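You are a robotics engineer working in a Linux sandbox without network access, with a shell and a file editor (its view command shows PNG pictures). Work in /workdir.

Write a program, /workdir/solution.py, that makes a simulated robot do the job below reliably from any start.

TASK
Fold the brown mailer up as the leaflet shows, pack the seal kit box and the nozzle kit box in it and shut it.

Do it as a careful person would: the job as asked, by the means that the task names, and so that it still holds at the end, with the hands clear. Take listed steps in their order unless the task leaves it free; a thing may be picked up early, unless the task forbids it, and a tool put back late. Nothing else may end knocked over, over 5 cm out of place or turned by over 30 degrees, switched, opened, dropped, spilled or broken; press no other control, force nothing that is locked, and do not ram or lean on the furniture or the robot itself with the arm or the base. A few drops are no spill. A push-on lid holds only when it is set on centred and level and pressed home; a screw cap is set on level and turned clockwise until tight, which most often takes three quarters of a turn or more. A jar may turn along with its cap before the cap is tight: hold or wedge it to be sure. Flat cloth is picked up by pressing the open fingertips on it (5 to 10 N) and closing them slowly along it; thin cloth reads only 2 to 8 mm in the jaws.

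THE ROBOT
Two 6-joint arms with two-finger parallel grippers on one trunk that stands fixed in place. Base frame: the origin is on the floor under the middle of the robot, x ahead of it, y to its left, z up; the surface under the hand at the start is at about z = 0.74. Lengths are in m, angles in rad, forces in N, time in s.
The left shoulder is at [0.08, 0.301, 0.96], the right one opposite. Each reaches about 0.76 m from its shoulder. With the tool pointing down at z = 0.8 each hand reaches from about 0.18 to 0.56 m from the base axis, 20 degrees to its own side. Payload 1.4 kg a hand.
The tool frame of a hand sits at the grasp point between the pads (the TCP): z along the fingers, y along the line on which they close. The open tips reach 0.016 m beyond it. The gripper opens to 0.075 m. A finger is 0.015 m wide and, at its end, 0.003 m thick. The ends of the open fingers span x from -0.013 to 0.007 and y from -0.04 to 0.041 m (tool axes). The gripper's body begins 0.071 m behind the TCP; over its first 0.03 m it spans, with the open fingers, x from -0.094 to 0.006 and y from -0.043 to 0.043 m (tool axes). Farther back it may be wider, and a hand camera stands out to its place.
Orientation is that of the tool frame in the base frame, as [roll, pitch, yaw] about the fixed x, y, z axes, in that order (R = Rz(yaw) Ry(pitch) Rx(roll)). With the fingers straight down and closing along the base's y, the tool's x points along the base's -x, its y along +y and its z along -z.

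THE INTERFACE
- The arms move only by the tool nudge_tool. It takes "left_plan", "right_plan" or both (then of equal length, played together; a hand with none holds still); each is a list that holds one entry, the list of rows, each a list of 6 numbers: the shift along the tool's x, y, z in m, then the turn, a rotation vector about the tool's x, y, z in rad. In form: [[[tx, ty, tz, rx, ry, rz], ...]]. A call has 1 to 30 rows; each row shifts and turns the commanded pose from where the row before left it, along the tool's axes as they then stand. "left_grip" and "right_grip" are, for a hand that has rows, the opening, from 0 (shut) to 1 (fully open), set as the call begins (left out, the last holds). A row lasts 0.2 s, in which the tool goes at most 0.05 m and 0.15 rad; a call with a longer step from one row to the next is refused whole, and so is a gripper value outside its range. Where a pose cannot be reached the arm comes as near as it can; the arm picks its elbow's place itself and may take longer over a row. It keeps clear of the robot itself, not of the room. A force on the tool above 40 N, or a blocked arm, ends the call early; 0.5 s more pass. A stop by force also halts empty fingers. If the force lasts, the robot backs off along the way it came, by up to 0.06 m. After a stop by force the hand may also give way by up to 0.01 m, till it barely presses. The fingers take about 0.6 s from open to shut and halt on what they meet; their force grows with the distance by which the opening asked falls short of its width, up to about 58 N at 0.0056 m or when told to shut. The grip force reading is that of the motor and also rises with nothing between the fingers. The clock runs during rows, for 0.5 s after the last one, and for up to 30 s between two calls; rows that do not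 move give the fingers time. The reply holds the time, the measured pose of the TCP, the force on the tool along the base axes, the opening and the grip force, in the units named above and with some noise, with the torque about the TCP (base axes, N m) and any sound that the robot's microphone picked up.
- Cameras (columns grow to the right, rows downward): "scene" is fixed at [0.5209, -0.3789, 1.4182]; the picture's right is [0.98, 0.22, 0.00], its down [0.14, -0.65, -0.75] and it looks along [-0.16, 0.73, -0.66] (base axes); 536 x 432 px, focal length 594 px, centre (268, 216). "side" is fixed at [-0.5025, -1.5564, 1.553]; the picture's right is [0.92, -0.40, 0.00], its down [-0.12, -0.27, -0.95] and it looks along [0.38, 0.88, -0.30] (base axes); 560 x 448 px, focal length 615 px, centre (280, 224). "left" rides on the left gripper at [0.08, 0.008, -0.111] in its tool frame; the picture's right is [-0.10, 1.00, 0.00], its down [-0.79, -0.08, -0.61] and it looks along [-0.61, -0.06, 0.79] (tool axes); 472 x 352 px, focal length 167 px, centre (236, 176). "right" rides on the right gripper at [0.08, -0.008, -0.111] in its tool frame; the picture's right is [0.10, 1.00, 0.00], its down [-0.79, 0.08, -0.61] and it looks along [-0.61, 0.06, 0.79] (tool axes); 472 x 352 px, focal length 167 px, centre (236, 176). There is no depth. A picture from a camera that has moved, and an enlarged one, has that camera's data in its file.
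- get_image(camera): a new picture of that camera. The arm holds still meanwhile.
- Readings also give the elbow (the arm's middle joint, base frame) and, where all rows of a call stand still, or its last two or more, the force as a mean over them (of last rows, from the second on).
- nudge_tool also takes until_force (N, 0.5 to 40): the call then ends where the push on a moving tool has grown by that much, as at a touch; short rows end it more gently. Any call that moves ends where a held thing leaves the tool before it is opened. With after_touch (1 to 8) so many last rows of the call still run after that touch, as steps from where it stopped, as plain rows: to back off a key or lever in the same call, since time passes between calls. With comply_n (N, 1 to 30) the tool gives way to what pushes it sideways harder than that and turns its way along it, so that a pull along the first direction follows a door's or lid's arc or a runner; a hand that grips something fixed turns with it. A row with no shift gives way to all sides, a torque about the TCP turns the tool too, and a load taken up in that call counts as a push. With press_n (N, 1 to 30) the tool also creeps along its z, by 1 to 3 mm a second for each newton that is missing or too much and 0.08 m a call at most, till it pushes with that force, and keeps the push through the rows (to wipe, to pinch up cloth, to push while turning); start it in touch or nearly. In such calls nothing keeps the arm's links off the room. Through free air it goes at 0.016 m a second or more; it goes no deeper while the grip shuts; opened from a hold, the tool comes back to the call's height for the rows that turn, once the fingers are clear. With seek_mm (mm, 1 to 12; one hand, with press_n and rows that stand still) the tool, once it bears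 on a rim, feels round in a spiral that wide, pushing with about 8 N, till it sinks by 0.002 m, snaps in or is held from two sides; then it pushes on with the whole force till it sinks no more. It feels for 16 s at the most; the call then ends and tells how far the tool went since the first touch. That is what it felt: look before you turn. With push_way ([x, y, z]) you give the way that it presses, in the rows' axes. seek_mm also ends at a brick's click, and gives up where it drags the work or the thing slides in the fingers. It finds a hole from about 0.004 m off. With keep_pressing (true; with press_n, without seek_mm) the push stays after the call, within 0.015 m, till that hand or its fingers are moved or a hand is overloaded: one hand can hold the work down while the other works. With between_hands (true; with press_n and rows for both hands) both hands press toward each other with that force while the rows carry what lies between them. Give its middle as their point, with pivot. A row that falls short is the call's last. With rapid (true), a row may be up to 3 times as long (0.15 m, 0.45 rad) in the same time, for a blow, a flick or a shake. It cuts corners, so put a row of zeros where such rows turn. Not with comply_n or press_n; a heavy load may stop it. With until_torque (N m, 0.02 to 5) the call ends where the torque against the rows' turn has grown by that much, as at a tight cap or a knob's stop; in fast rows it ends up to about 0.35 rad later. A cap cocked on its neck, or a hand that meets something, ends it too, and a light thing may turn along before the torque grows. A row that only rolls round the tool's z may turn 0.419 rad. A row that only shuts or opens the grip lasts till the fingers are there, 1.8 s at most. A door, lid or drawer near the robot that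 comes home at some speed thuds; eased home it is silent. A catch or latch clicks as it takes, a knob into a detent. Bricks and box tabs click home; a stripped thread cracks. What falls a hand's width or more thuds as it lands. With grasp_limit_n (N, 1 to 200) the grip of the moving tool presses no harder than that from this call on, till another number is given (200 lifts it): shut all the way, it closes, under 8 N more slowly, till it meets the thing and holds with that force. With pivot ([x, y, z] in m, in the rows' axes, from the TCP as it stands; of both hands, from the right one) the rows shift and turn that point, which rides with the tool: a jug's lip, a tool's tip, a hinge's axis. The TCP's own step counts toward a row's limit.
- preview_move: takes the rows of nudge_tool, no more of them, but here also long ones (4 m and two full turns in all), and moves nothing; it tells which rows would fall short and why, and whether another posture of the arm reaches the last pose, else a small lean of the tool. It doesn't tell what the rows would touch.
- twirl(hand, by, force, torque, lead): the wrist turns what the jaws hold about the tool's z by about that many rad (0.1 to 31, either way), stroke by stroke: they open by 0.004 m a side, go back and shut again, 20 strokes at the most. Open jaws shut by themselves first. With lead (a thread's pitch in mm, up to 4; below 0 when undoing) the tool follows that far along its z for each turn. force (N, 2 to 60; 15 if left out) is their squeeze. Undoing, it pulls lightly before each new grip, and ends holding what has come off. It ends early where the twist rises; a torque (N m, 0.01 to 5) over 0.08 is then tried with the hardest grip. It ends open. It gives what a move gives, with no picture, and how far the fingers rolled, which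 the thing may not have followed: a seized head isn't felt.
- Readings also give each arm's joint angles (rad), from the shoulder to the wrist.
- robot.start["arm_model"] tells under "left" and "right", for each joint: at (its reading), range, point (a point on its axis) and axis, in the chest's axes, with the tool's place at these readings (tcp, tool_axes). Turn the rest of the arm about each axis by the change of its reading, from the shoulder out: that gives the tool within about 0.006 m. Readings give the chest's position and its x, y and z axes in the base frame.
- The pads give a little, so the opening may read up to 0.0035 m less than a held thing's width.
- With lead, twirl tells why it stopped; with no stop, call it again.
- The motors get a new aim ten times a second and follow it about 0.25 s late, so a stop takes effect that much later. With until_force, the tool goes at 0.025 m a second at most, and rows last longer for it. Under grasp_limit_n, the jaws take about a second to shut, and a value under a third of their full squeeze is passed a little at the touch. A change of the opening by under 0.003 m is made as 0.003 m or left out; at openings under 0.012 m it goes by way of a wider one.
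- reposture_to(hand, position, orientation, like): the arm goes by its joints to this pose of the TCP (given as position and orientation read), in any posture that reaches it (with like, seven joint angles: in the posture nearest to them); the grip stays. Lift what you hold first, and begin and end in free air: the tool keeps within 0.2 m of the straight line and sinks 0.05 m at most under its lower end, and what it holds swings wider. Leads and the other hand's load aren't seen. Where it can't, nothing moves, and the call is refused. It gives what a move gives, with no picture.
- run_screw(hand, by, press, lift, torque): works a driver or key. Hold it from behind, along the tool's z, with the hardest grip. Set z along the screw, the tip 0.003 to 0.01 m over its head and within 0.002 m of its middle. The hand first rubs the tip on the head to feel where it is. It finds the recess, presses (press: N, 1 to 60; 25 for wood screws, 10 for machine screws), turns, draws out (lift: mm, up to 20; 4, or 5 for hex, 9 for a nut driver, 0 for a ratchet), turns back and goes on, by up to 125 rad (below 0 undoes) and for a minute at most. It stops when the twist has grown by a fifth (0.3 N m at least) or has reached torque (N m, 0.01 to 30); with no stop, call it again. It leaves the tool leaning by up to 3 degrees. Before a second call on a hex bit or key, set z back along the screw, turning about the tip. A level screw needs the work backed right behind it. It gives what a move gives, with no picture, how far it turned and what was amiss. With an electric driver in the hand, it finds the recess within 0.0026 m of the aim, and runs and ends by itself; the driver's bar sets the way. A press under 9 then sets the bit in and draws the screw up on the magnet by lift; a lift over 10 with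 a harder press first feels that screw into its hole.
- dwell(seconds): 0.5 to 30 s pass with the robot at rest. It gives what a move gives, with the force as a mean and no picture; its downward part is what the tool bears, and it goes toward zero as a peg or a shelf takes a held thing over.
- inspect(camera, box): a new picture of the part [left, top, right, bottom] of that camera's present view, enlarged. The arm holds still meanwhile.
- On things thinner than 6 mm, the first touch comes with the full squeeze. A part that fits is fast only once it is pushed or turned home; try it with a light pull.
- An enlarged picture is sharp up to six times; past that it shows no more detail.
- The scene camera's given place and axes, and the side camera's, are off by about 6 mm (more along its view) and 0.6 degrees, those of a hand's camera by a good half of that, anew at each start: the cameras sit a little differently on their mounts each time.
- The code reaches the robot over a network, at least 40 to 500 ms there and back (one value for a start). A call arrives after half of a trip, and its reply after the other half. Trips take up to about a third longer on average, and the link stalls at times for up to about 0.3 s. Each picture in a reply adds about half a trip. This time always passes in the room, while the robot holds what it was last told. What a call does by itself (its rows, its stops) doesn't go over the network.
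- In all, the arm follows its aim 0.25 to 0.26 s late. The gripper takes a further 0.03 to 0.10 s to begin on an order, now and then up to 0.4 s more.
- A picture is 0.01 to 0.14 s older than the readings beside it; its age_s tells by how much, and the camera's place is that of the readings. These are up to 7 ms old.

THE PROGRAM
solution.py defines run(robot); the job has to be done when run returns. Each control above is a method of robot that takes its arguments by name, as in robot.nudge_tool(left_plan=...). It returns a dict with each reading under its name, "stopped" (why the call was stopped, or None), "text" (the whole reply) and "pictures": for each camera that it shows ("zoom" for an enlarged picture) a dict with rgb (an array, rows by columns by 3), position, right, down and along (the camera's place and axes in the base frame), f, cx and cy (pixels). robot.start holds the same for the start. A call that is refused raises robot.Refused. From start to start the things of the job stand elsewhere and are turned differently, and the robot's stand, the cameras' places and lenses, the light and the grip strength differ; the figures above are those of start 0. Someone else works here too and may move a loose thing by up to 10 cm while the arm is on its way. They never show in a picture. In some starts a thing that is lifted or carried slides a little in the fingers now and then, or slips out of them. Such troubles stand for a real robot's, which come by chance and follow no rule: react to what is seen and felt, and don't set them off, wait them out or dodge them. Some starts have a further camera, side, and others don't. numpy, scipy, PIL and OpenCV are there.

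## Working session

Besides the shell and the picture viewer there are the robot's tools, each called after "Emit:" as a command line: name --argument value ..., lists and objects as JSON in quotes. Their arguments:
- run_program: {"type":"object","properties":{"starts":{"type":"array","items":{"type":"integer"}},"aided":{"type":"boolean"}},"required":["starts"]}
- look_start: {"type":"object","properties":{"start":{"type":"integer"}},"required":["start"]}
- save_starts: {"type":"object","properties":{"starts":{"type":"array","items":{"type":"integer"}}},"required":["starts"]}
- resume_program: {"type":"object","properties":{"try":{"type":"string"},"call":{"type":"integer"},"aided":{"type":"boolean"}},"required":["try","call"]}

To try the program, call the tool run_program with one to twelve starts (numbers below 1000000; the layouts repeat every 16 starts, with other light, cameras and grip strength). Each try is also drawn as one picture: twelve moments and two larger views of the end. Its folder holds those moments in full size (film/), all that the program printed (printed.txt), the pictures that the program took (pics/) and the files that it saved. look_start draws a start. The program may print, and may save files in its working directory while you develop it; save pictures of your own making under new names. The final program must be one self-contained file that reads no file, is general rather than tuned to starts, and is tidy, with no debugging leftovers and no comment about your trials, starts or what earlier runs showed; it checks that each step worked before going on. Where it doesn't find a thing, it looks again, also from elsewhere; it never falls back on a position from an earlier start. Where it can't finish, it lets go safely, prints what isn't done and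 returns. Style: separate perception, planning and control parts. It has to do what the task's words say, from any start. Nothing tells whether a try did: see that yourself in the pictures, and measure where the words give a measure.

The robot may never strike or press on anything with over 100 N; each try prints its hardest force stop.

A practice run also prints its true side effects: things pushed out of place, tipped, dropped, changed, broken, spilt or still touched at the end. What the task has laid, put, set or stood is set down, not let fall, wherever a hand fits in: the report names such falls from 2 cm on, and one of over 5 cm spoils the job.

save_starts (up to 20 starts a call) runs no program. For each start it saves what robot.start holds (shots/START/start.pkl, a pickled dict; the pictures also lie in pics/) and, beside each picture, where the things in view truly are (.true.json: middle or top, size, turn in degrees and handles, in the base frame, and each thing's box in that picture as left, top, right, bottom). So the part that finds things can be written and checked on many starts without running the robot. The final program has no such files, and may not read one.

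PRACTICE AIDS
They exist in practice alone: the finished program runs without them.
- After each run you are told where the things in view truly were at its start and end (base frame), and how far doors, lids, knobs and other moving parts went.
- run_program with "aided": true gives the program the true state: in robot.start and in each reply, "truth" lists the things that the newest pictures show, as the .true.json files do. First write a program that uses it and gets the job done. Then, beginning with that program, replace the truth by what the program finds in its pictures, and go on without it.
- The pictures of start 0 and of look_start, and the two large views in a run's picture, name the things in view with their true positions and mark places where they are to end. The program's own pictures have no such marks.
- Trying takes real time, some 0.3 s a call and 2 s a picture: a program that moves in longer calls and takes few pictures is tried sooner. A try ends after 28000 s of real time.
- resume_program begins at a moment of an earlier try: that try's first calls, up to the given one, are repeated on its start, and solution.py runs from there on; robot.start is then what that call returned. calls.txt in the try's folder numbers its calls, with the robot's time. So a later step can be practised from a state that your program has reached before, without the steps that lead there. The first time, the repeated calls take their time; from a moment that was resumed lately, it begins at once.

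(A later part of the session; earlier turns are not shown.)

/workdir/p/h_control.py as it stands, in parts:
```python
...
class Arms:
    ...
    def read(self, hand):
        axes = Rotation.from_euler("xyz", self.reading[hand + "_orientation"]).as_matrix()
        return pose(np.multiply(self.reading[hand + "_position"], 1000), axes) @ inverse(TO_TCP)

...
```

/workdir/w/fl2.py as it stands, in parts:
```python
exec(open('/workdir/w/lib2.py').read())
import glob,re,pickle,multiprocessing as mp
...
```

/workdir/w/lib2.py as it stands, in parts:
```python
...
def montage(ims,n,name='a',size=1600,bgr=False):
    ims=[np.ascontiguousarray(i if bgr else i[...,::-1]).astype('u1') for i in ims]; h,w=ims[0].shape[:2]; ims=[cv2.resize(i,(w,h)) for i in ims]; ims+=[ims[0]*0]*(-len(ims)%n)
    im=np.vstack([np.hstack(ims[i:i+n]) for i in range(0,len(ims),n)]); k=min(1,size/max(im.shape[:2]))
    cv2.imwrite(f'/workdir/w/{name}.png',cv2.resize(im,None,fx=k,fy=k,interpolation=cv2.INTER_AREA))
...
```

```bash
cd /workdir && cat p/i_hands.py | grep -v '#D$'
```

```text
class Hands:
    """Makes the strokes that have been planned. Each begins with the hand at its first station."""
    SETTING_TIME = 10       # a crease that is held bent for so long springs back less
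    SURE = .88              # the agreement with the pictures from which on a fit is trusted

    def __init__(self, arms, eyes, scene):
        self.arms, self.eyes, self.scene = arms, eyes, scene
        self.lookouts = {}

    def router(self, hand, avoid=None):
        other = self.arms.points(OTHER[hand])
        return Router(hand, FULL_OPENING, self.scene, [np.vstack(both) for both in zip(other, avoid)] if avoid else other)

    def park(self, hand, avoid=None, slope=Step.SLOPE):
        """Takes a hand out of the way, to where its camera sees the mailer. `avoid` is where the other arm is to go."""
        arms, router = self.arms, self.router(hand, avoid)
        place, tool = self.lookouts.get((hand, slope), (None, None))
        if place is None or carry_length(place, self.scene.mailer) > 45 or router.clearance(solve(hand, tool[None]))[0] < 20:
            tool = lookout(hand, arms.models[hand].mount, router, self.scene.points(), place_of(self.eyes.scene_camera), slope)
            self.lookouts[hand, slope] = self.scene.mailer, tool
        if max(apart(arms.last[hand].tool, tool)) > 3:
            arms.travel(hand, tool, arms.opening(hand), self.scene)

    def park_both(self, slope=Step.SLOPE):
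        """Parks both hands as far as it can. The one may have to wait for the other."""
        for hand in sorted(HANDS, key=lambda hand: -self.arms.tool(hand)[2, 3]) * 2:
            with suppress(Trouble):
                self.park(hand, slope=slope)

    def clear_for(self, hand, strokes):
        """Parks the other hand clear of a stroke, and of the card as the stroke moves it."""
        card = apply(self.scene.mailer, np.vstack([card_points(state)[::12] for state in strokes.states]))
        on_hand, *others = (points[::3] for points in swept_points(strokes, hand, self.scene.mailer))
        self.park(OTHER[hand], (np.vstack([on_hand, card]), *others))

    def approach(self, hand, strokes):
        self.arms.travel(hand, self.scene.mailer @ strokes.tools[0, 0], strokes.openings[0, 0], self.scene)

    @staticmethod
    def poised(hold, tool):
        """Where a holding hand comes from and goes back to."""
        return pose(10 * Z) @ tool if "at" in hold.notes else tool @ pose(-40 * Z)

    def approach_hold(self, hand, hold):
        self.arms.travel(hand, self.poised(hold, self.scene.mailer @ hold.tools[0, -1]), hold.openings[0, 0], self.scene)

    def hold(self, hand, hold):
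        """Presses the card down with the fingertips, or takes it by a wall."""
        arms, tool = self.arms, self.scene.mailer @ hold.tools[0, 0]
        if "at" in hold.notes:
            arms.move({hand: [Way(tool, at=hold.notes["at"][0]), Way(tool, -hold.press * Z, hold.notes["at"][0])]}, step=5)
        else:
            arms.move({hand: [Way(self.scene.mailer @ hold.tools[0, -1])]})
            self.pinch(hand, "the wall")
            arms.move({hand: [Way(tool, -hold.press * Z)]})

    def release(self, hand, hold):
        arms, tool = self.arms, self.scene.mailer @ hold.tools[0, 0]
        arms.move({hand: [Way(tool)]}, rest=1)
        if "at" not in hold.notes:
            arms.grip(hand, hold.openings[0, 0])
        arms.move({hand: [Way(self.poised(hold, tool))]})

    def pinch(self, hand, what, force=40):
        self.arms.grip(hand, 0, force, rest=5)
        if self.arms.opening(hand) < .8:
            raise Trouble(f"{what} is not in the {hand} hand")

    def let_go(self):
        """Stops pressing and holding, and draws each hand that is near the card back and up."""
        arms = self.arms
        for hand in HANDS:
            with suppress(Trouble):
                arms.move({hand: [Way(arms.tool(hand))]}, rest=3)
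            if arms.grips[hand] < arms.opening(hand) - .8:
                with suppress(Trouble):
                    arms.grip(hand, min(arms.opening(hand) + 18, FULL_OPENING))
        for hand in sorted(HANDS, key=lambda hand: -arms.tool(hand)[2, 3]):
            tools = arms.tool(hand) @ pose(np.outer(range(0, 71, 10), -Z))
            tools = np.concatenate([tools, pose(np.outer(np.arange(0, TABLE_Z + 140 - tools[-1, 2, 3], 10), Z)) @ tools[-1]])
            q = solve(hand, tools)
            gaps = np.minimum(arm_gap(arm_parts(hand, q, FULL_OPENING), arms.points(OTHER[hand])), 1000 * (joint_margin(q) - .04))
            count = np.argmin(np.r_[gaps >= min(gaps[0], 10) - 3, False])
            if np.linalg.norm(self.scene.points() - place_of(tools[0]), axis=1).min() < 80:
                with suppress(Trouble):
                    arms.move({hand: [Way(tool) for tool in tools[:count]]}, step=11)

    def roll(self, roll, choice, squeeze=9):
        arms, mailer, hand, notes, press = self.arms, self.scene.mailer, choice.hand, choice.notes, roll.PRESS

        def way(lean, opening, height=0.0, force=press, pull=0.0):
            tool, pin = roll.tool(notes, lean, opening, height)
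            return Way(mailer @ tool, -force * Z - pull * mailer[:3, :3] @ PANELS[roll.flap].out, pin)

        arms.move({hand: [way(-3.5, FULL_OPENING, 12, 0)]})
        for _ in range(6):
            flat = roll.rest < 8
            leans = (-3.5, 0, 3, 6, 10, 18, 26, 34) if flat else np.linspace(0, notes["lean"], 7)
            arms.move({hand: [way(leans[0], FULL_OPENING, force=0), way(leans[0], FULL_OPENING)]}, step=5)
            ways = [way(lean, roll.opening(lean, roll.carried(lean)) - 3, pull=3) for lean in leans]
            arms.move({hand: ways[:1]}, rest=5, openings={hand: roll.length - 15 if flat else 0}, grasp_limit_n=squeeze)
            arms.move({hand: ways[1:]}, swing=2.5 if flat else 4.5, rest=1)
            bend = roll.carried(leans[-1]) if arms.opening(hand) > roll.length - 12.5 or not flat else 0
            if bend - leans[-1] > 40:
                arms.move({hand: [way(notes["lean"], BOARD, force=.7 * press)]}, step=10, rest=2, grasp_limit_n=2 * squeeze)
                bend = roll.END if arms.opening(hand) < 20 else bend
            if bend >= roll.END:
                arms.wait(self.SETTING_TIME)
            arms.move({hand: [way(leans[-1] * .9, FULL_OPENING, 0, press / 2)]}, step=15, rest=1, openings={hand: FULL_OPENING},
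                      grasp_limit_n=200)
            arms.move({hand: [way(leans[-1] * .6, FULL_OPENING, 0, 4), way(leans[-1] * .3, FULL_OPENING, 6, 0)]})
            if bend >= roll.END:
                return
            if not bend:
                break
            roll = roll.raised(max(roll.rest, .85 * sprung_back(bend)))
        raise Trouble(f"the {roll.flap} flap did not come up")

    def hoist(self, hoist, choice):
        arms, mailer, hand, notes = self.arms, self.scene.mailer, choice.hand, choice.notes
        ways = [Way(mailer @ hoist.tool(notes, station), mailer[:3, :3] @ hoist.force(station), (TUCK_END - TUCK_Y - hoist.DEPTH) * Z)
                for station in hoist.stations(notes["lean"])]
        arms.move({hand: ways[:1]})
        self.pinch(hand, "the tuck flap", 200)
        arms.move({hand: ways[1:hoist.FARTHEST + 1]}, step=10, swing=5, rest=2)
        arms.wait(self.SETTING_TIME)
        arms.move({hand: ways[hoist.FARTHEST + 1:]}, step=10, swing=5, rest=1)
        self.leave(choice)

    def leave(self, choice):
        """Opens the hand and takes it to the last station."""
        self.arms.grip(choice.hand, choice.stroke.openings[0, -1])
        self.arms.move({choice.hand: [Way(self.scene.mailer @ choice.stroke.tools[0, -1])]})

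    def sweep(self, sweep, choice):
        arms, mailer, hand, notes = self.arms, self.scene.mailer, choice.hand, choice.notes

        def way(angle, gap=0.0):
            return Way(mailer @ sweep.tool(notes, angle, gap), mailer[:3, :3] @ sweep.force(notes, angle))

        arms.move({hand: [way(angle) for angle in np.linspace(sweep.angles[sweep.flap], sweep.END + sweep.BEYOND, 13)]}, step=5)
        if sweep.PRESS:
            down = unit(mailer[:3, :3] @ sweep.normal(sweep.END) - 3 * Z)
            arms.move({hand: [Way(way(sweep.END + 8).tool, sweep.PRESS * down)]}, rest=4)
            arms.move({hand: [Way(way(sweep.END).tool, .6 * sweep.PRESS * down)]})
            if (way(sweep.END).tool - arms.tool(hand))[2, 3] > 18:
                raise Trouble("the fingertips have slipped off the card")
        arms.wait(self.SETTING_TIME)
        back = np.linspace(sweep.END, sprung_back(sweep.END), 4)
        arms.move({hand: [Way(way(angle).tool) for angle in back] + [Way(way(back[-1], 8).tool)]}, step=5)

    def lead(self, lead, choice):
        arms, hand, (_, grip, *way, upright, _) = self.arms, choice.hand, self.scene.mailer @ choice.stroke.tools[0]
        arms.move({hand: [Way(grip)]})
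        self.pinch(hand, "the front wall", 200)
        for part in np.array_split(way, 2):
            arms.move({hand: [Way(tool) for tool in part]}, step=10, swing=4, rest=3)
        arms.move({hand: [Way(upright, -3 * Z)]}, swing=4, rest=4,
                  grasp_limit_n=8)      # a wall that has slid in the fingers slides back
        arms.move({hand: [Way(upright)]})
        self.leave(choice)
        self.scene.mailer = self.scene.mailer @ lead.places[-1]

    def stand(self, _, choice):
        arms, hand, (_, grip, half, upright, _) = self.arms, choice.hand, self.scene.mailer @ choice.stroke.tools[0]
        arms.move({hand: [Way(grip)]})
        self.pinch(hand, "the ear")
        arms.move({hand: [Way(tool, -4 * Z) for tool in (grip, half, upright)]}, swing=4, rest=5)
        arms.move({hand: [Way(upright)]})
        self.leave(choice)

    def wrap(self, wrap, choice):
        arms, mailer, hand, notes = self.arms, self.scene.mailer, choice.hand, choice.notes
        lead, other = np.zeros(3), OTHER[hand]
        arms.move({hand: [Way(mailer @ choice.stroke.tools[0, 1])]})
        for station in wrap.stations():
            tool, opening = wrap.tool(notes, station)
            arms.move({hand: [Way(mailer @ pose(lead) @ tool, mailer[:3, :3] @ wrap.force(station))]},
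                      step=9, rest=int(station[1] > 100),
                      openings={hand: opening}, grasp_limit_n=200)
            lag = place_of(tool - inverse(mailer) @ arms.tool(hand))
            if np.linalg.norm(lag) > 28:
                raise Trouble("the finger has jammed")
            lead = np.clip(lead + (0, .4, .6) * lag * (opening > 0), -25, 25)
        arms.grip(hand, 0, 25)
        if abs(arms.opening(hand) - 3 * BOARD) > 2.5:
            raise Trouble("the rolled wall is not between the fingers")
        self.scene.angles.update(wrap.state(wrap.stations()[-1]))
        for _ in range(3):
            if not arms.clicks:
                self.pinch_again(hand, mailer @ pose(wrap.HIGHER * Z) @ tool)
            if not arms.clicks:
                self.release(other, choice.hold)
                self.park(other)
                self.lock(wrap, hand)
                self.approach_hold(other, choice.hold)
                self.hold(other, choice.hold)
        arms.move({hand: [Way(arms.tool(hand))]}, rest=3, openings={hand: 38}, grasp_limit_n=200)
        arms.move({hand: [Way(arms.last[hand].tool @ pose(-85 * Z))]})

    def pinch_again(self, hand, tool):
        """Eases the grip on a side wall, creeps to this pose and takes the wall anew."""
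        arms, aim = self.arms, tool
        arms.move({hand: [Way(arms.tool(hand))]}, rest=2, openings={hand: 16}, grasp_limit_n=200)
        for _ in range(3):
            arms.move({hand: [Way(aim)]}, rest=1)
            aim = pose(.8 * place_of(tool - arms.tool(hand))) @ aim
        arms.grip(hand, 0, 18, rest=6)

    def lock(self, wrap, hand):
        """Rolls the hand that pinches a side wall inward against its own grip, until the tab clicks into its slot."""
        arms, mailer = self.arms, self.scene.mailer
        pinch = arms.tool(hand)
        for angle, moment in ((0, 0), (3, 800), (7, 1300), (11, 1500), (15, 1600), (19, 1700)):
            if not arms.clicks:
                twist = -SIDES[wrap.side] * moment * mailer[:3, 1]
                arms.move({hand: [Way(mailer @ wrap.rolled(inverse(mailer) @ pinch, angle), -15 * Z, moment=twist)]}, swing=2, rest=2)
        arms.move({hand: [Way(pinch, -8 * Z), Way(pinch)]}, swing=4, rest=1)

    def press(self, step, choice):
        arms, hand, at, (above, *way) = self.arms, choice.hand, choice.notes["at"], self.scene.mailer @ choice.stroke.tools[0]
        arms.move({hand: [Way(tool, at=at) for tool in way] + [Way(way[-1], -step.PRESS * Z, at)]}, step=5, rest=2)
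        arms.wait(step.SECONDS)
        arms.move({hand: [Way(way[-1]), Way(above)]})

    def slide(self, choice, offset=0 * Z, force=8):
        """Presses the fingertips down at the second station and draws along what they press on. Gives the shift."""
        arms, hand, at, (_, *way, _) = self.arms, choice.hand, choice.notes["at"], pose(offset) @ self.scene.mailer @ choice.stroke.tools[0]
        arms.move({hand: [Way(pose(10 * Z) @ way[0], at=at), Way(way[0], at=at), Way(way[0], -force * Z, at)]}, step=5, rest=2)
        for tool in way[1:]:
            arms.move({hand: [Way(tool, force * (.4 * unit(place_of(way[-1] - way[0])) - Z), at)]}, step=6)
            if (tool - arms.tool(hand))[2, 3] > 15:
                break
        arms.move({hand: [Way(tool), Way(pose(25 * Z) @ tool)]})
        return pose(place_of(tool - way[0]))

    def drag(self, drag, choice):
        drag.kit.place = self.slide(choice, place_of(drag.kit.place) - choice.notes["kit"],
                                    4 if choice.notes["out"].any() else 6) @ drag.kit.place

    def shove(self, _, choice):
        self.scene.mailer = self.slide(choice) @ self.scene.mailer

    def watch(self, hand, guesses):
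        """Sees how the lid and the tuck flap stand while a hand is at them. Tells how well the pictures agree with that."""
        scene = self.scene
        views = [self.eyes.view(name, apply(scene.mailer, card_points(guesses[0]))) for name in ("scene", OTHER[hand])]
        fit = follow_lid(views, scene.mailer, guesses)
        agreement = fit.agreement if fit.count > 100 else min(fit.agreement, .8)
        scene.mailer = fit.mailer if agreement > self.SURE else scene.mailer
        scene.angles = scene.angles | {name: (fit.angles if agreement > self.SURE else guesses[0])[name] for name in ("lid", "tuck")}
        return agreement

    def curl(self, tuck, choice, station, lead):
        """Goes to a station and puts right what the pictures show of the flap, or else the readings of the hand.

        `lead` is kept up to date with how far the hand has to aim off, and how much it has to shut further.
        Tells whether the flap has come along.
        """
        arms, scene, hand = self.arms, self.scene, choice.hand
        (tool, opening, at), state, wedged = tuck.tool(choice.notes, station), tuck.state(station), station.gap <= 0
        for _ in range(3):
            mailer = scene.mailer
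            arms.move({hand: [Way(mailer @ pose(lead[:3]) @ tool, mailer[:3, :3] @ (0, station.back, -station.down), at)]},
                      step=7, swing=5, rest=1, openings={hand: opening - lead[3] * wedged}, grasp_limit_n=200)
            lag, short = apply(tool, at) - apply(inverse(mailer) @ arms.tool(hand), at), 0
            if station.watched:
                agreement = self.watch(hand, [state, state | {"lid": station.lid + 25, "tuck": 60}, state | {"tuck": 15}])
                short = max(min(station.tuck, 116) - scene.angles["tuck"], 0)
                lost = short > (22 if station.lid < 10 else 45) or station.lid > 10 and abs(scene.angles["lid"] - station.lid) > 11.5
                short *= station.lid < 10
                if lost or agreement < .5 or carry_length(mailer, scene.mailer) > 20:
                    return False
                if agreement > self.SURE and not wedged:
                    lag = 1.75 * (tuck.spot(state) - tuck.spot(state | {"lid": scene.angles["lid"], "tuck": station.tuck - short}))
            lead += (*.4 * lag - place_of(inverse(mailer) @ scene.mailer), .5 * short * wedged)
            lead[:] = np.clip(lead, (0, -15, -15, 0), (0, 20, 20, 12))
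            if short < (5 if station.tuck > 110 else 12):
                return True
        return short < 9

    def tuck(self, tuck, choice):
        arms, scene, hand, lead = self.arms, self.scene, choice.hand, np.zeros(4)
        for station in tuck.stations():
            tool, _, at = tuck.tool(choice.notes, station)
            if not self.curl(tuck, choice, station, lead):
                break
        else:
            arms.move({hand: [Way(scene.mailer @ tool, -12 * Z, at)]})
            arms.wait(self.SETTING_TIME)
        arms.move({hand: [Way(scene.mailer @ tool)]}, rest=2, openings={hand: 70})
        arms.move({hand: [Way(pose(70 * Z) @ scene.mailer @ tool)]})
        state = tuck.state(station)
        sprung = [state | {"lid": share * station.lid, "tuck": bend} for share, bend in ((.6, 5), (.6, 30), (.5, 60))]
        if self.watch(hand, [state] + sprung) > self.SURE and not tuck.done(scene) or station.lid < 90:
            raise Trouble("the tuck flap has not gone in")

    def pack(self, pack, choice, check):
        arms, hand, kit, scene = self.arms, choice.hand, pack.kit, self.scene
        grasp, (over, placed) = kit.place @ choice.notes["grasp"], scene.mailer @ choice.stroke.tools[0, 2:4]

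        def held():
            return abs(arms.opening(hand) - kit.size[1]) < 6

        def carry(tool):
            arms.travel(hand, tool, kit.size[1], scene.without(kit), (Solid([kit.corners], 8, 2, 30), inverse(choice.notes["grasp"])))
            if not held():
                raise Trouble(f"the {kit.name} has slipped out of the hand")

        def set_down(tool, opening):
            arms.move({hand: [Way(pose(20 * Z) @ tool), Way(tool, -2 * Z)]}, step=6, rest=2)
            if (arms.tool(hand) - tool)[2, 3] > 17:
                raise Trouble(f"the {kit.name} has met something on its way down")
            arms.move({hand: [Way(tool)]}, rest=3, openings={hand: opening})
            kit.place = tool @ inverse(choice.notes["grasp"])

        arms.move({hand: [Way(pose(25 * Z) @ grasp), Way(grasp)]}, rest=1)
        arms.grip(hand, 0, 20, rest=6)
        if not held():
            raise Trouble(f"the {kit.name} is not in the hand")
        try:
            arms.move({hand: [Way(pose(30 * Z) @ grasp)]}, rest=3)
            carry(over)
            check(hand)
            set_down(placed, choice.stroke.openings[0, 4])
        except Trouble:
            if held():
                carry(pose(30 * Z) @ grasp)
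                set_down(grasp, FULL_OPENING)
            raise
        arms.move({hand: [Way(pose(20 * Z) @ placed), Way(over)]})

    def make(self, step, choice, check):
        """Makes a step. `check` is given the first hand to arrive, just before it touches anything."""
        hand, other, self.arms.clicks = choice.hand, OTHER[choice.hand], 0
        strokes = {Roll: self.roll, Hoist: self.hoist, Sweep: self.sweep, Shove: self.shove,
                   Lead: self.lead, Stand: self.stand, Wrap: self.wrap,
                   Seat: self.press, Shut: self.press, Drag: self.drag, Pack: partial(self.pack, check=check), Tuck: self.tuck}
        if choice.hold:
            self.clear_for(other, choice.hold)
            self.approach_hold(other, choice.hold)
            check(other)
            self.hold(other, choice.hold)
            self.approach(hand, choice.stroke)
        else:
            self.clear_for(hand, choice.stroke)
            self.approach(hand, choice.stroke)
            check(hand, getattr(step, "kit", None))
        next(stroke for kind, stroke in strokes.items() if isinstance(step, kind))(step, choice)
        if choice.hold:
            self.release(other, choice.hold)
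        self.scene.angles.update(step.outcome())
```

```bash
cd /workdir && grep -n "^class \|^def " p/g_strokes.py; python3 - <<'E'
import re
s=open('/workdir/p/g_strokes.py').read()
for n in ('Wrap','Seat','Drag','Pack','Reopen'):
    m=re.search(r'(@dataclass\n)?class %s\b.*?(?=\n\n\n)'%n,s,re.S)
    print('\n'.join(l for l in m[0].splitlines() if not l.endswith('#D')));print()
E
```

```text
9:def attitudes(most_lean=60):
17:def pins(spots, states, most_lean=40):
29:def edge_grasps(notes, y, outward):
37:def side_panels(side):
41:def wall_pinches(states):
62:class Lead(Step):
90:class Shove(Lead):
106:class Rock(Lead):
135:def sprung_back(bend):
141:class Roll(Step):
208:class Hoist(Step):
254:def crease_moment(flap, angle, rest):
261:def shank(pad, back):
267:def from_behind(flap, place, axes, spot, points, gap=0.0):
276:class Sweep(Step):
327:class Crease(Sweep):
346:class Ear(Sweep):
360:class Wing(Sweep):
374:class Stand(Step):
399:class Wrap(Step):
481:class Seat(Step):
498:class Curl:
513:class Tuck(Step):
579:class Reopen(Sweep):
610:class Shut(Step):
636:class Pack(Step):
686:class Drag(Step):
753:def has_handle(scene):
757:def open_places(scene):
763:def crowding(places, states, ground, arriving=True):
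779:def awkwardness(places, scene):
786:def slide(start, goal, count):
793:def find_slide(scene, goal):
811:def in_turn(steps, angles):
820:def find_place(steps, scene, stay=True, tightest=1.0):
@dataclass
class Wrap(Step):
    """One finger scoops a side up and rolls its inner wall over; the other backs the outer wall for the pinch."""
    side: str
    HELD_UNTIL, PINNED = -1, 8
    HIGHER = 6              # how much higher up the wall is pinched the second time, so that the fingertips can go down with it

    @property
    def name(self):
        return f"rolling in the {self.side} side wall"

    @property
    def fold(self):
        return max(self.angles[self.side + " top"] + self.angles[self.side + " inner"], 0)

    @property
    def sprung(self):
        """Whether the side has been rolled before. The open hand then takes it between both fingers."""
        return self.fold > 60

    def needs(self):
        return Rock(self.side).needs() + [Rock(self.side)]

    def stations(self):
        """Angle of the outer wall, fold of the inner wall against it, the hand's lean, and its opening unless that follows."""
        rise = [(outer, self.fold, lean, 0) for outer, lean in np.linspace((self.angles[self.side + " outer"], 55), (92, 45), 6)]
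        over = [station for station in ((92, 15, 45, 25), (91, 35, 45, 55), (90, 55, 45, 75)) if station[1] > self.fold]
        down = [(90, fold, lean, None) for fold, lean in ((74, 45), (90, 40), (105, 34), (120, 27), (135, 18), (150, 8),
                                                          (160, 5), (167, 3), (174, 1), (180, 0))]
        return down if self.sprung else rise + over + down

    def state(self, station):
        top = np.interp(station[1], (0, 110, 160, 180), (0, 98, 98, 90))
        return {**self.angles, self.side + " outer": station[0], self.side + " top": top, self.side + " inner": station[1] - top}

    def tool(self, notes, station, gap=0.0):
        """The hand's pose and opening. Where room is short it begins steeply, close to the card's edge."""
        s, (outer, fold, lean, opening), flip, flap = SIDES[self.side], station, np.asarray(notes["flip"]), self.side + " inner"
        steep = notes["steep"] * np.interp(outer, (25, 88), (1, 0))
        axes = turn(Y, s * (lean - 18 * steep)) @ turn(Z, 90 * s * flip) @ TOOL_DOWN @ turn(Y, notes["pitch"] * (1 - steep))
        reach = np.interp(fold, (120, 150), (199, 214)) + 8 * steep        # pushed high up, the tab would jam on the floor
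        spot = np.stack([s * reach, notes["y"]], -1)
        finger = shank(0, 1) * np.stack([flip ** 0, flip, flip ** 0], -1)[..., None, :]
        tool = from_behind(flap, panel_poses(self.state(station))[flap], axes, spot, finger, gap)
        if opening is None:
            opening = np.minimum((OUTER_X + BOARD / 2 - s * tool[..., 0, 3]) / cos(lean), FULL_OPENING)
        return tool @ pose(np.multiply.outer(-flip * opening / 2, Y)), opening + 0 * flip

    def force(self, station):
        outer, fold, _, opening = station
        return turn(PANELS[self.side + " outer"].axis, outer + fold)[:3, 2] * (0 if opening is None else 1.8 if opening else .7)

    def rolled(self, tool, angle):
        """The pinching hand, rolled inward about the wall's top edge. That drags the inner wall down into its slot."""
        edge = vec(SIDES[self.side] * (OUTER_X + BOARD / 2), 0, WALL_HEIGHT + BOARD / 2)
        return pose(edge) @ turn(Y, -SIDES[self.side] * angle) @ pose(-edge) @ tool

    def strokes(self):
        notes = dict(zip(("y", "flip", "pitch", "steep"), grid(range(-24, 13, 3), (1, -1), range(-40, 41, 5), (0, 1))))
        stations, outward = self.stations()[:-1:2] + self.stations()[-1:], SIDES[self.side] * X
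        tools, openings = (list(part) for part in zip(*(self.tool(notes, station) for station in stations)))
        near = pose(18 * outward) @ tools[0] if self.sprung else self.tool(notes, stations[0], 7)[0]
        far = near @ pose(-70 * Z) if self.sprung else pose(35 * outward + 8 * Z) @ near
        states = [self.angles] * 2 + [self.state(station) for station in stations + stations[-1:]]
        strokes = Strokes(np.stack([far, near, *tools, self.rolled(tools[-1], 12)], 1),
                          np.stack(openings[:1] * 2 + openings + [openings[-1] + 20], 1),
                          states, (notes["pitch"] / 35) ** 2 + (notes["y"] / 30) ** 2 + notes["steep"],
                          touched=("floor",), held=side_panels(self.side), notes=notes)
        leaning = replace(strokes, states=[{**state, "lid": state["lid"] + 5} for state in states])
        return strokes.keep(card_room(leaning, 20), -19, 8, 1.5)        # a brush against the lid would tip the back wall over

    def holds(self, states):
        return wall_pinches(states[2::3])

    def outcome(self):
        return {f"{self.side} {name}": 90 for name in ("outer", "top", "inner", "front ear", "back ear")} | {"front": 90, "back": 90}

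    def done(self, scene):
        outer, top, inner = (scene.angles[f"{self.side} {name}"] for name in ("outer", "top", "inner"))
        return outer > 80 and outer + top + inner > 255

@dataclass
class Seat(Step):
    """The fingertips press on a rolled side wall, so that its tab goes all the way into the slot."""
    side: str
    PRESS, SECONDS, SHOWS = 16, 1, False
    done, outcome = Wrap.done, Wrap.outcome

    @property
    def name(self):
        return f"locking the {self.side} side wall"

    def strokes(self):
        strokes = pins([(SIDES[self.side] * 83, y, 67, abs(y) / 50) for y in (0, -10, 10)], [self.angles] * 2)
        strokes.tools[:, 0] = pose(10 * Z) @ strokes.tools[:, 0]
        return replace(strokes, cost=strokes.cost + 2 * (1 - np.abs(strokes.tools[:, 0, 0, 0])))

@dataclass
class Drag(Step):
    """The fingertips press on a kit box that cannot be taken where it lies, and draw it to a better place."""
    kit: Kit
    OVERHANG = 14

    @property
    def name(self):
        return f"drawing the {self.kit.name} nearer"

    def strokes(self):
        return pins([(0, 0, 300, 0)], [self.angles] * 2)

    def rate(self, places, scene):
        return np.zeros(len(places))

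    def shifts(self, scene):
        """Shifts along a clear way to a place within easy reach and with room round it, the best first."""
        x, y = grid(*[range(-300, 301, 20)] * 2)
        shifts, ground = np.c_[x, y, 0 * x], scene.without(self.kit).ground.with_blocks(blocks(scene.points()))
        rim = apply(self.kit.place, along_edges(self.kit.corners[[0, 2, 6, 4]], 15))
        ways = rim + np.linspace(0, 1, 12)[:, None, None] * shifts[:, None, None]
        room = np.minimum(ground.at(ground.room, ways), ground.at(ground.support, ways)).min(-1)
        reach = np.min([np.linalg.norm((place_of(self.kit.place) + shifts - SHOULDER[hand])[:, :2], axis=1) for hand in HANDS], 0)
        cost = np.hypot(x, y) / 200 + np.maximum(np.abs(reach - 390) - 90, 0) / 25 + np.maximum(70 - room[:, -1], 0) / 20
        cost[(room.min(1) < min(room[0, 0], 20)) | (np.hypot(x, y) < 30)] = np.inf
        order, sector = np.argsort(cost), np.c_[np.degrees(np.arctan2(y, x)) // 20, np.hypot(x, y) > 110]
        firsts = order[np.sort(np.unique(sector[order], axis=0, return_index=True)[1])]
        return [(shifts[number], cost[number]) for number in firsts[:14] if np.isfinite(cost[number])]

    def presses(self):
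        """Fingertips on the top of the box, or leaning fingers, which would slide there, over an edge. The notes hold the way out over it."""
        place, (length, width, height), states = self.kit.place, self.kit.size, [self.angles] * 6
        presses = pins([(*apply(place, (x, 0, height)), abs(x) / 10) for x in (0, -12, 12)], states, 30)
        presses.notes["out"] = np.zeros((len(presses), 3))
        for out in (X, -X, Y, -Y):
            spots = [(*apply(place, (out / 2 + share * np.cross(Z, out) + Z) * (length, width, height)), .5 + 3 * abs(share))
                     for share in (-.25, 0, .25)]
            hooks = pins(spots, states, 70)
            hooks.notes["out"] = np.tile(place[:3, :3] @ out, (len(hooks), 1))
            hooks = replace(hooks, tools=hooks.tools @ pose(self.OVERHANG * Z))
            presses += hooks[(hooks.tools[:, 0, :3, 2] @ place[:3, :3] @ out > .5) & (hooks.tools[:, 0, 2, 0] < .05)]
        presses.notes["kit"] = np.tile(place_of(place), (len(presses), 1))
        return presses[np.max([joint_margin(solve(hand, presses.tools[:, 0])) for hand in HANDS], 0) > .08]

    def choose(self, scene):
        presses, best = self.presses(), None
        for shift, cost in self.shifts(scene):
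            some = presses[presses.notes["out"] @ unit(shift) <= -.8 * np.linalg.norm(presses.notes["out"], axis=1)]
            some = some[some.cost + cost < (best.cost if best else np.inf)].thinned(600)
            way = np.array([25 * Z, 0 * Z, shift / 3, shift * 2 / 3, shift, shift + 25 * Z])
            strokes = clear_of_card(replace(some, tools=inverse(scene.mailer) @ pose(way) @ some.tools, cost=some.cost + cost))
            best = cheapest([best] + [Choice(hand, feasible(strokes, hand, scene.without(self.kit))[:1]) for hand in HANDS])
        return best

    def done(self, scene):
        takers = Pack(self.kit, 0, angles=scene.angles).takers(scene) if self.kit in scene.kits else None
        return not takers or any(((strokes.cost < 3) & (strokes.notes["grasp"][:, 2, 2] < -cos(22))).any()
                                 for strokes in takers.values())

@dataclass
class Pack(Step):
    """One hand takes a kit box across its width and lays it in the middle of the mailer, `level` above its floor."""
    kit: Kit
    level: float

    @property
    def name(self):
        return f"packing the {self.kit.name}"

    def needs(self):
        return [Drag(self.kit)]

    def strokes(self):
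        """The way down into the mailer and out again. The notes hold each grasp, in the frame of the box."""
        flip, pitch, about = grid((0, 180), range(-50, 51, 5), (0, 180))
        grasps = pose(np.multiply.outer(5 + TIP_HALF_WIDTH * np.abs(sin(pitch)), Z)) @ turn(Z, flip) @ TOOL_DOWN @ turn(Y, pitch)
        placed, width = pose((0, -3, BOARD + self.level), turn(Z, about)) @ grasps, self.kit.size[1]
        over = pose((0, -np.clip(9 + 1.5 * self.angles["lid"], 9, 18), 80 - self.level)) @ placed
        yielded = {**self.angles, "lid": min(self.angles["lid"], 2)}        # the hand may bend the lid back a little
        return Strokes(np.stack([over, placed, placed, over], 1), (width, width, width + 8, width + 8),
                       [self.angles, yielded, yielded, self.angles],
                       (pitch / 35) ** 2, touched=("floor",), notes={"grasp": grasps})

    def taking(self, scene):
        """The candidates, each begun with the way down onto the box where it lies."""
        strokes = self.options[0]
        taken = inverse(scene.mailer) @ self.kit.place @ strokes.notes["grasp"]
        return replace(strokes, tools=np.concatenate([np.stack([pose(45 * Z) @ taken, taken], 1), strokes.tools], 1),
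                       openings=np.r_[FULL_OPENING, FULL_OPENING, strokes.openings[0]], states=[self.angles] * 2 + strokes.states)

    def takers(self, scene):
        """For each hand, the candidates with a grasp that it can make if the mailer is not in the way."""
        strokes, scene = self.taking(scene), scene.without(self.kit)
        down = replace(strokes, tools=strokes.tools[:, :2], openings=FULL_OPENING, notes={"number": np.arange(len(strokes))})
        kept = {hand: clear_of_room(within_reach(down, hand, scene.mailer), hand, scene) for hand in HANDS}
        return {hand: replace(self.options[0][some.notes["number"]], cost=some.cost) for hand, some in kept.items()}

    def rate(self, places, scene):
        return np.min([rough_cost(strokes, hand, places, scene.ground) for hand, strokes in self.takers(scene).items()], 0)

    def choose(self, scene):
        strokes = self.taking(scene)
        strokes = strokes.keep(card_room(replace(strokes, states=strokes.states[:2]), 0), 4, 12, 3)
        return cheapest(Choice(hand, feasible(strokes, hand, scene.without(self.kit))[:1]) for hand in HANDS)

    def done(self, scene):
        return self.kit not in scene.kits

class Reopen(Sweep):
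    """A lid that leans forward with its flap outside is pushed back by the flap's edge, till it stands upright again."""
    name = "opening the lid again"
    END, BEYOND, PINNED, SLOPE = -28, 0, 8, Tuck.SLOPE

    def tool(self, notes, angle, gap=0.0):
        edge = apply(panel_poses(self.state(angle))["tuck"], (0, TUCK_END, BOARD))
        overlap = 14 + 16 * sin(np.clip(angle + self.angles["tuck"], 0, 90))
        axes = turn(X, notes["lean"]) @ turn(Z, 90 - 90 * notes["flip"]) @ TOOL_DOWN @ turn(Y, notes["pitch"])
        return pose(edge - (5 + 2 * gap) * Y) @ axes @ pose(overlap * (1 - gap / 5) * Z)

    def force(self, notes, angle):
        return min((self.angles["lid"] - angle) / 40, 1) * Y

    def strokes(self):
        notes = dict(zip(("lean", "flip", "pitch"), grid((10, 20, 30, 40), (1, -1), range(-30, 31, 10))))
        stations = [(self.angles["lid"], 8)] + [(angle, 0) for angle in np.linspace(self.angles["lid"], self.END, 5)]
        return Strokes(np.stack([self.tool(notes, *station) for station in stations], 1), 0,
                       [self.state(angle) for angle, _ in stations],
                       (notes["pitch"] / 30) ** 2 + (notes["lean"] / 25 - 1) ** 2, held=("tuck", "lid"), notes=notes)

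    def holds(self, states):
        return pins([(84 * side, y, WALL_HEIGHT + BOARD, 0) for side in SIDES.values() for y in (-36, -24)], states[1::2])

    def outcome(self):
        return {"lid": 5}

    def done(self, scene):
        return scene.angles["lid"] < 11 or Tuck().done(scene)
```

```bash
cd /workdir && ls runs/107_start204/film; python3 - <<'E'
import itertools
L=[l.split() for l in open('/workdir/runs/107_start204/calls.txt')]
out=[]
for k,g in itertools.groupby([l for l in L if float(l[1])>1050],key=lambda l:l[3] if l[3] not in('inspect','get_image') else 'pic'):
    g=list(g); out.append(f"{g[0][0]}@{float(g[0][1]):.0f}:{k[:3]}x{len(g)}")
print(' '.join(out))
E
ls runs/107_start204/pics | grep png | tail -75 | tr '\n' ' '; cat runs/107_start204/pics/$(ls runs/107_start204/pics | grep json | tail -1)
```

```text
00_0s.png
01_80s.png
02_181s.png
03_343s.png
04_603s.png
05_774s.png
06_892s.png
07_1063s.png
08_1392s.png
09_1596s.png
10_1743s.png
11_1861s.png
451@1051:nudx3 454@1061:picx6 460@1069:nudx2 462@1070:picx2 464@1072:nudx55 519@1169:picx6 525@1174:nudx3 528@1182:picx2 530@1184:nudx1 531@1186:dwex1 532@1188:nudx3 535@1195:picx6 541@1200:nudx3 544@1208:picx2 546@1210:nudx25 571@1258:picx6 577@1272:nudx4 581@1280:picx2 583@1282:nudx21 604@1325:picx6 610@1337:nudx3 613@1344:picx2 615@1347:nudx21 636@1389:picx6 642@1395:nudx3 645@1400:picx2 647@1402:nudx17 664@1440:picx6 670@1456:nudx3 673@1464:picx2 675@1466:nudx11 686@1490:picx6 692@1498:nudx2 694@1500:picx2 696@1502:nudx16 712@1538:picx6 718@1550:nudx3 721@1557:picx2 723@1559:nudx15 738@1594:picx6 744@1609:nudx3 747@1615:picx2 749@1617:nudx11 760@1644:picx6 766@1652:nudx2 768@1653:picx2 770@1656:nudx14 784@1688:picx6 790@1700:nudx3 793@1705:picx2 795@1708:nudx15 810@1741:picx6 816@1754:nudx4 820@1761:picx2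 822@1763:nudx15 837@1798:picx6 843@1809:nudx3 846@1815:picx2 848@1818:nudx15 863@1851:picx6 869@1856:nudx4
685_scene.png 686_zoom.png 687_zoom.png 691_zoom.png 692_zoom.png 710_zoom.png 711_zoom.png 712_zoom.png 713_scene.png 714_zoom.png 715_zoom.png 719_zoom.png 720_zoom.png 732_zoom.png 733_zoom.png 734_zoom.png 735_scene.png 736_zoom.png 737_zoom.png 740_zoom.png 741_zoom.png 758_zoom.png 759_zoom.png 760_zoom.png 761_scene.png 762_zoom.png 763_zoom.png 767_zoom.png 768_zoom.png 784_zoom.png 785_zoom.png 786_zoom.png 787_scene.png 788_zoom.png 789_zoom.png 793_zoom.png 794_zoom.png 806_zoom.png 807_zoom.png 808_zoom.png 809_scene.png 810_zoom.png 811_zoom.png 814_zoom.png 815_zoom.png 830_zoom.png 831_zoom.png 832_zoom.png 833_scene.png 834_zoom.png 835_zoom.png 839_zoom.png 840_zoom.png 856_zoom.png 857_zoom.png 858_zoom.png 859_scene.png 860_zoom.png 861_zoom.png 866_zoom.png 867_zoom.png 883_zoom.png 884_zoom.png 885_zoom.png 886_scene.png 887_zoom.png 888_zoom.png 892_zoom.png 893_zoom.png 909_zoom.png 910_zoom.png 911_zoom.png 912_scene.png 913_zoom.png 914_zoom.png {"position": [0.333, -0.3514, 1.0646], "right": [0.1255, 0.9105, 0.3941], "down": [0.6862, -0.3665, 0.6284], "along": [0.7165, 0.1915, -0.6708], "f": 928.5, "cx": -438.7, "cy": 389.8, "age_s": 0.044}
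```

```bash
cd /workdir && ls runs/107_start209/pics | grep png | tail -90 | tr '\n' ' '; cat runs/107_start209/pics/772_zoom.json; cat w/lib2.py | head -60; cat dry.py | head -80
```

```text
671_zoom.png 672_zoom.png 673_zoom.png 674_zoom.png 675_zoom.png 676_zoom.png 677_zoom.png 678_zoom.png 679_zoom.png 682_right.png 683_scene.png 684_zoom.png 685_zoom.png 686_zoom.png 687_zoom.png 688_zoom.png 689_zoom.png 690_zoom.png 691_zoom.png 692_zoom.png 693_zoom.png 695_right.png 696_scene.png 697_zoom.png 698_zoom.png 699_zoom.png 700_zoom.png 701_zoom.png 702_zoom.png 703_zoom.png 704_zoom.png 705_zoom.png 706_zoom.png 707_zoom.png 708_zoom.png 709_zoom.png 710_zoom.png 713_right.png 714_scene.png 715_zoom.png 716_zoom.png 717_zoom.png 718_zoom.png 719_zoom.png 720_zoom.png 721_zoom.png 722_zoom.png 723_zoom.png 724_zoom.png 728_left.png 729_scene.png 730_zoom.png 731_zoom.png 732_zoom.png 733_zoom.png 734_zoom.png 735_zoom.png 736_zoom.png 737_zoom.png 738_zoom.png 739_zoom.png 740_zoom.png 741_zoom.png 744_left.png 745_scene.png 746_zoom.png 747_zoom.png 748_zoom.png 749_zoom.png 750_zoom.png 751_zoom.png 752_zoom.png 753_zoom.png 754_zoom.png 755_zoom.png 756_zoom.png 757_zoom.png 758_zoom.png 759_zoom.png 762_left.png 763_scene.png 764_zoom.png 765_zoom.png 766_zoom.png 767_zoom.png 768_zoom.png 769_zoom.png 770_zoom.png 771_zoom.png 772_zoom.png {"position": [0.2474, -0.4485, 1.0583], "right": [-0.1411, 0.9188, 0.3688], "down": [0.5818, -0.2245, 0.7818], "along": [0.8009, 0.3249, -0.5029], "f": 469.8, "cx": 275.3, "cy": 494.5, "age_s": 0.117}import glob,pickle,sys,json,time
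exec(compile(''.join(open(f).read() for f in sorted(glob.glob('/workdir/p/[a-z]_*.py'))),'p_all','exec'))
sys.path.insert(0,'/workdir/w'); import truth
np.set_printoptions(precision=2,suppress=True,linewidth=200,legacy='1.25')
def log(*a): print(*a)
def start(k): return pickle.load(open(f'/workdir/shots/{k}/start.pkl','rb'))
def true_pose(k,n='brown mailer'):
    t=truth.things(k%16).get(n) or truth.things(k%16+16)[n]; return on_table(t['centre'][0]*1000,t['centre'][1]*1000,t['yaw'])
def xyw(M): return np.r_[place_of(M)[:2],yaw_of(M)]
def montage(ims,n,name='a',size=1600,bgr=False):
    ims=[np.ascontiguousarray(i if bgr else i[...,::-1]).astype('u1') for i in ims]; h,w=ims[0].shape[:2]; ims=[cv2.resize(i,(w,h)) for i in ims]; ims+=[ims[0]*0]*(-len(ims)%n)
    im=np.vstack([np.hstack(ims[i:i+n]) for i in range(0,len(ims),n)]); k=min(1,size/max(im.shape[:2]))
    cv2.imwrite(f'/workdir/w/{name}.png',cv2.resize(im,None,fx=k,fy=k,interpolation=cv2.INTER_AREA))
def short(n): return ''.join(w[0] for w in n.split()) if ' ' in n else n
def detail(st,which):
    for k in which:
        out=[]
        for n,state in enumerate(st.states):
            T=st.tools[k,n]; parts=finger_parts(T,st.openings[k,n])+[(PALM,T)]
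            d=min((float(sol.distance(pl,card_points(state,[p]))),p,'fFP'[i]) for p in PANELS for i,(sol,pl) in enumerate(parts) if i==2 or p not in st.held+st.touched)
            out.append(f'{d[0]:.0f}{d[2]}:{short(d[1])}')
        print({n:np.round(v[k],1).tolist() for n,v in st.notes.items() if v.ndim<3},' | '.join(out))
def all_steps(K): return [Roll('front',63.1,(-60,-40,40,60),52),Roll('tuck',57,(-35,0,35),50),Hoist(),Crease('front'),Crease('back')]+[Ear(n+' ear') for n in('left back','right back','right front','left front')]+[Rock('left'),Rock('right'),Stand(),Wrap('left'),Seat('left'),Wrap('right'),Seat('right'),Pack(K[0],0),Pack(K[1],20),Wing('left wing'),Wing('right wing'),Tuck()]
def load_state(f):
    d=pickle.load(open(f,'rb')); K=kit_boxes()
    for k,(p,_) in zip(K,d['kits']): k.place=p
    return Scene(d['mailer'],d['angles'],Ground(*d['ground']),[k for k,(_,o) in zip(K,d['kits']) if o]),K,d
def draw_scene(sc,extra=(),z=4):
    g=sc.ground; im=np.stack([np.clip(g.heights*1.5+60*(g.heights>0),0,255),g.table*90,g.table*120],-1).astype('u1'); im=cv2.resize(im,None,fx=z,fy=z,interpolation=0)
    for P,c in [(sc.points(),(255,200,100))]+list(extra):
        u=((P[:,:2]-(-200,-900))*z/10).astype(int); u=u[(u>=0).all(1)&(u<im.shape[:2]).all(1)]; im[u[:,0],u[:,1]]=c
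    return im[::-1,::-1]
def load_pic(f):
    p=json.load(open(f[:-3]+'json')); p['rgb']=cv2.imread(f)[...,::-1]; v=View(p,picture_pose(p),(0,0),Cast()); v.rgb=p['rgb']; return v
CASTS={}
def load_look(f):
    import os
    d=pickle.load(open(f,'rb')); V=[]; run=os.path.dirname(os.path.abspath(f))
    if run not in CASTS:
        CASTS[run]={n:Cast() for n in('scene','left','right')}
        for g in sorted(glob.glob(run+'/pics/00[0-9]_*.png'))[:12]:
            n=g.split('_')[-1][:-4]
            if n in CASTS[run]: View({'rgb':cv2.imread(g)[...,::-1],'f':1,'cx':0,'cy':0},None,(0,0),CASTS[run][n])
    for p,cam,spread,name in d['views']:
        p={**p,'rgb':cv2.imdecode(p['rgb'],1)}; v=View(p,cam,spread[::3],CASTS[run][name]); v.rgb,v.name=p['rgb'],name; V.append(v)
    return V,d
def overlay(fit):
    ims=[]; k=0
    for v,e in zip(fit.views,fit.all_edges):
        im=v.rgb.copy(); met=fit.met[k:k+len(e.which)]; k+=len(e.which)
        px=v.pixels(RIMS.placed(fit.poses(fit.values),e.which,e.lift),fit.cameras(fit.values)[len(ims)])
        for u,m,oc,s in zip(px,met,e.on_card,e.shown):
            if np.abs(u).max()<2000: cv2.circle(im,tuple(np.rint(u*8).astype(int)),8,((0,255,255) if oc else (0,255,0)) if m else ((255,0,255) if oc else (255,0,0)) if s else (90,90,90),-1,shift=3)
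        ims.append(im)
    return ims
def ang(a,ref={},tol=2.5): return ' '.join(f'{short(k)}={v:.0f}' for k,v in a.items() if k!='place' and abs(v-ref.get(k,0))>tol)
#!/usr/bin/env python3
"""dry.py STATE [stop]: kinematic dry run of the whole job from a saved state; the card does what is planned"""
import sys,pickle,os,glob
st=os.path.abspath(sys.argv[1]); out='/tmp/dry_'+st.split('/')[-2]; os.makedirs(out,exist_ok=True); os.chdir(out)
exec(compile(''.join(open(f).read() for f in sorted(glob.glob('/workdir/p/[a-z]_*.py')))+open('/workdir/dev/harness.py').read(),'all','exec'))
d=pickle.load(open(st,'rb'))
class Fake:
    class Refused(Exception): pass
    def __init__(s):
        s.c={h:d['aim'][h]@pose(-16*Z) for h in HANDS}; s.w={h:w/1000 for h,w in d['w'].items()}; s.start=s.rep()
    def rep(s):
        r={'stopped':None,'text':'time'}
        for h in HANDS: r.update({h+'_position':place_of(s.c[h])/1000,h+'_orientation':Rotation.from_matrix(s.c[h][:3,:3]).as_euler('xyz'),h+'_gripper_width':s.w[h]})
        return r
    def nudge_tool(s,**k):
        for h in HANDS:
            if h+'_grip' in k:
                s.w[h]=k[h+'_grip']*.075
                if k[h+'_grip']==0: s.w[h]=.045 if k.get('grasp_limit_n')==20 else .0088 if k.get('grasp_limit_n')==25 else .002 if k.get('grasp_limit_n')==40 or 'back wall' in Dev.step else 0
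                if k.get("grasp_limit_n")==9 and s.w[h]>.04: s.w[h]=.06
            for row in k.get(h+'_plan',[[]])[0]: s.c[h]=s.c[h]@pose(np.array(row[:3])*1000,from_rotvec(row[3:]))
        return s.rep()
    def __getattr__(s,n): return lambda **k: s.rep()
Arms.MOST_FORCE=1e-3
def pinch(self,hand,what,force=40): self.arms.grip(hand,3)
Hands.pinch=pinch
Job.check=lambda *a:None
def watch(self,hand,g): self.scene.angles.update(g[0]); return .9
Hands.watch=watch
Job.find_mailer=lambda self,*a:self.hands.park_both()
Job.spot=lambda *a:True
kit_gone=lambda *a:False
Eyes.view=lambda *a:None
Dev.dry=True
j=restore(Fake(),d); Dev.stop=int(sys.argv[2]) if len(sys.argv)>2 else 99
try: whole(j)
except Stop: pass
except Trouble as e: log('ABORT',e)
except Exception: log('ABORT',traceback.format_exc()[-1200:])
log('calls',Dev.n,'took',time.time()-Dev.t0)
print(''.join(l for l in open('log.txt') if 'saved' not in l))
```

```bash
cd /workdir && cat > /tmp/m.py <<'E'
exec(open('/workdir/w/lib2.py').read())
r='/workdir/runs/107_start204/pics/'
fs=sorted(glob.glob(r+'*.png'))
names=[f for f in fs if 460<=int(f.split('/')[-1][:3])<=720]
print([f.split('/')[-1] for f in names])
def lab(f):
    im=cv2.resize(cv2.imread(f),(400,320)); cv2.putText(im,f.split('/')[-1][:-4],(5,20),0,.6,(0,255,255),2); return im
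sel=[f for f in names if 555<=int(f.split('/')[-1][:3])<=690]
montage([lab(f) for f in sel[:24]],6,'a',2000,bgr=True)
r='/workdir/runs/107_start209/pics/'
fs=[f for f in sorted(glob.glob(r+'*.png')) if int(f.split('/')[-1][:3])>=630]
print([f.split('/')[-1] for f in fs[:30]])
sel=[f for f in fs if 'left' in f or 'right' in f or int(f.split('/')[-1][:3])<=668][:20]
montage([lab(f) for f in sel],5,'b',1800,bgr=True)
E
python3 /tmp/m.py
```

```text
['461_zoom.png', '462_zoom.png', '463_zoom.png', '464_scene.png', '465_zoom.png', '466_zoom.png', '470_zoom.png', '471_zoom.png', '481_zoom.png', '482_zoom.png', '483_zoom.png', '484_scene.png', '485_zoom.png', '486_zoom.png', '489_zoom.png', '490_zoom.png', '499_zoom.png', '500_zoom.png', '501_zoom.png', '502_scene.png', '503_zoom.png', '504_zoom.png', '507_zoom.png', '508_zoom.png', '565_zoom.png', '566_zoom.png', '567_zoom.png', '568_scene.png', '569_zoom.png', '570_zoom.png', '574_zoom.png', '575_zoom.png', '581_zoom.png', '582_zoom.png', '583_zoom.png', '584_scene.png', '585_zoom.png', '586_zoom.png', '590_zoom.png', '591_zoom.png', '617_zoom.png', '618_zoom.png', '619_zoom.png', '620_scene.png', '621_zoom.png', '622_zoom.png', '627_zoom.png', '628_zoom.png', '650_zoom.png', '651_zoom.png', '652_zoom.png', '653_scene.png', '654_zoom.png', '655_zoom.png', '659_zoom.png', '660_zoom.png', '682_zoom.png', '683_zoom.png', '684_zoom.png', '685_scene.png', '686_zoom.png', '687_zoom.png', '691_zoom.png', '692_zoom.png', '710_zoom.png', '711_zoom.png', '712_zoom.png', '713_scene.png', '714_zoom.png', '715_zoom.png', '719_zoom.png', '720_zoom.png']
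['637_zoom.png', '638_zoom.png', '639_zoom.png', '640_scene.png', '641_zoom.png', '642_zoom.png', '645_zoom.png', '646_zoom.png', '647_zoom.png', '654_zoom.png', '655_zoom.png', '661_zoom.png', '662_zoom.png', '663_zoom.png', '664_zoom.png', '665_zoom.png', '666_zoom.png', '667_scene.png', '668_left.png', '669_right.png', '670_zoom.png', '671_zoom.png', '672_zoom.png', '673_zoom.png', '674_zoom.png', '675_zoom.png', '676_zoom.png', '677_zoom.png', '678_zoom.png', '679_zoom.png']
```

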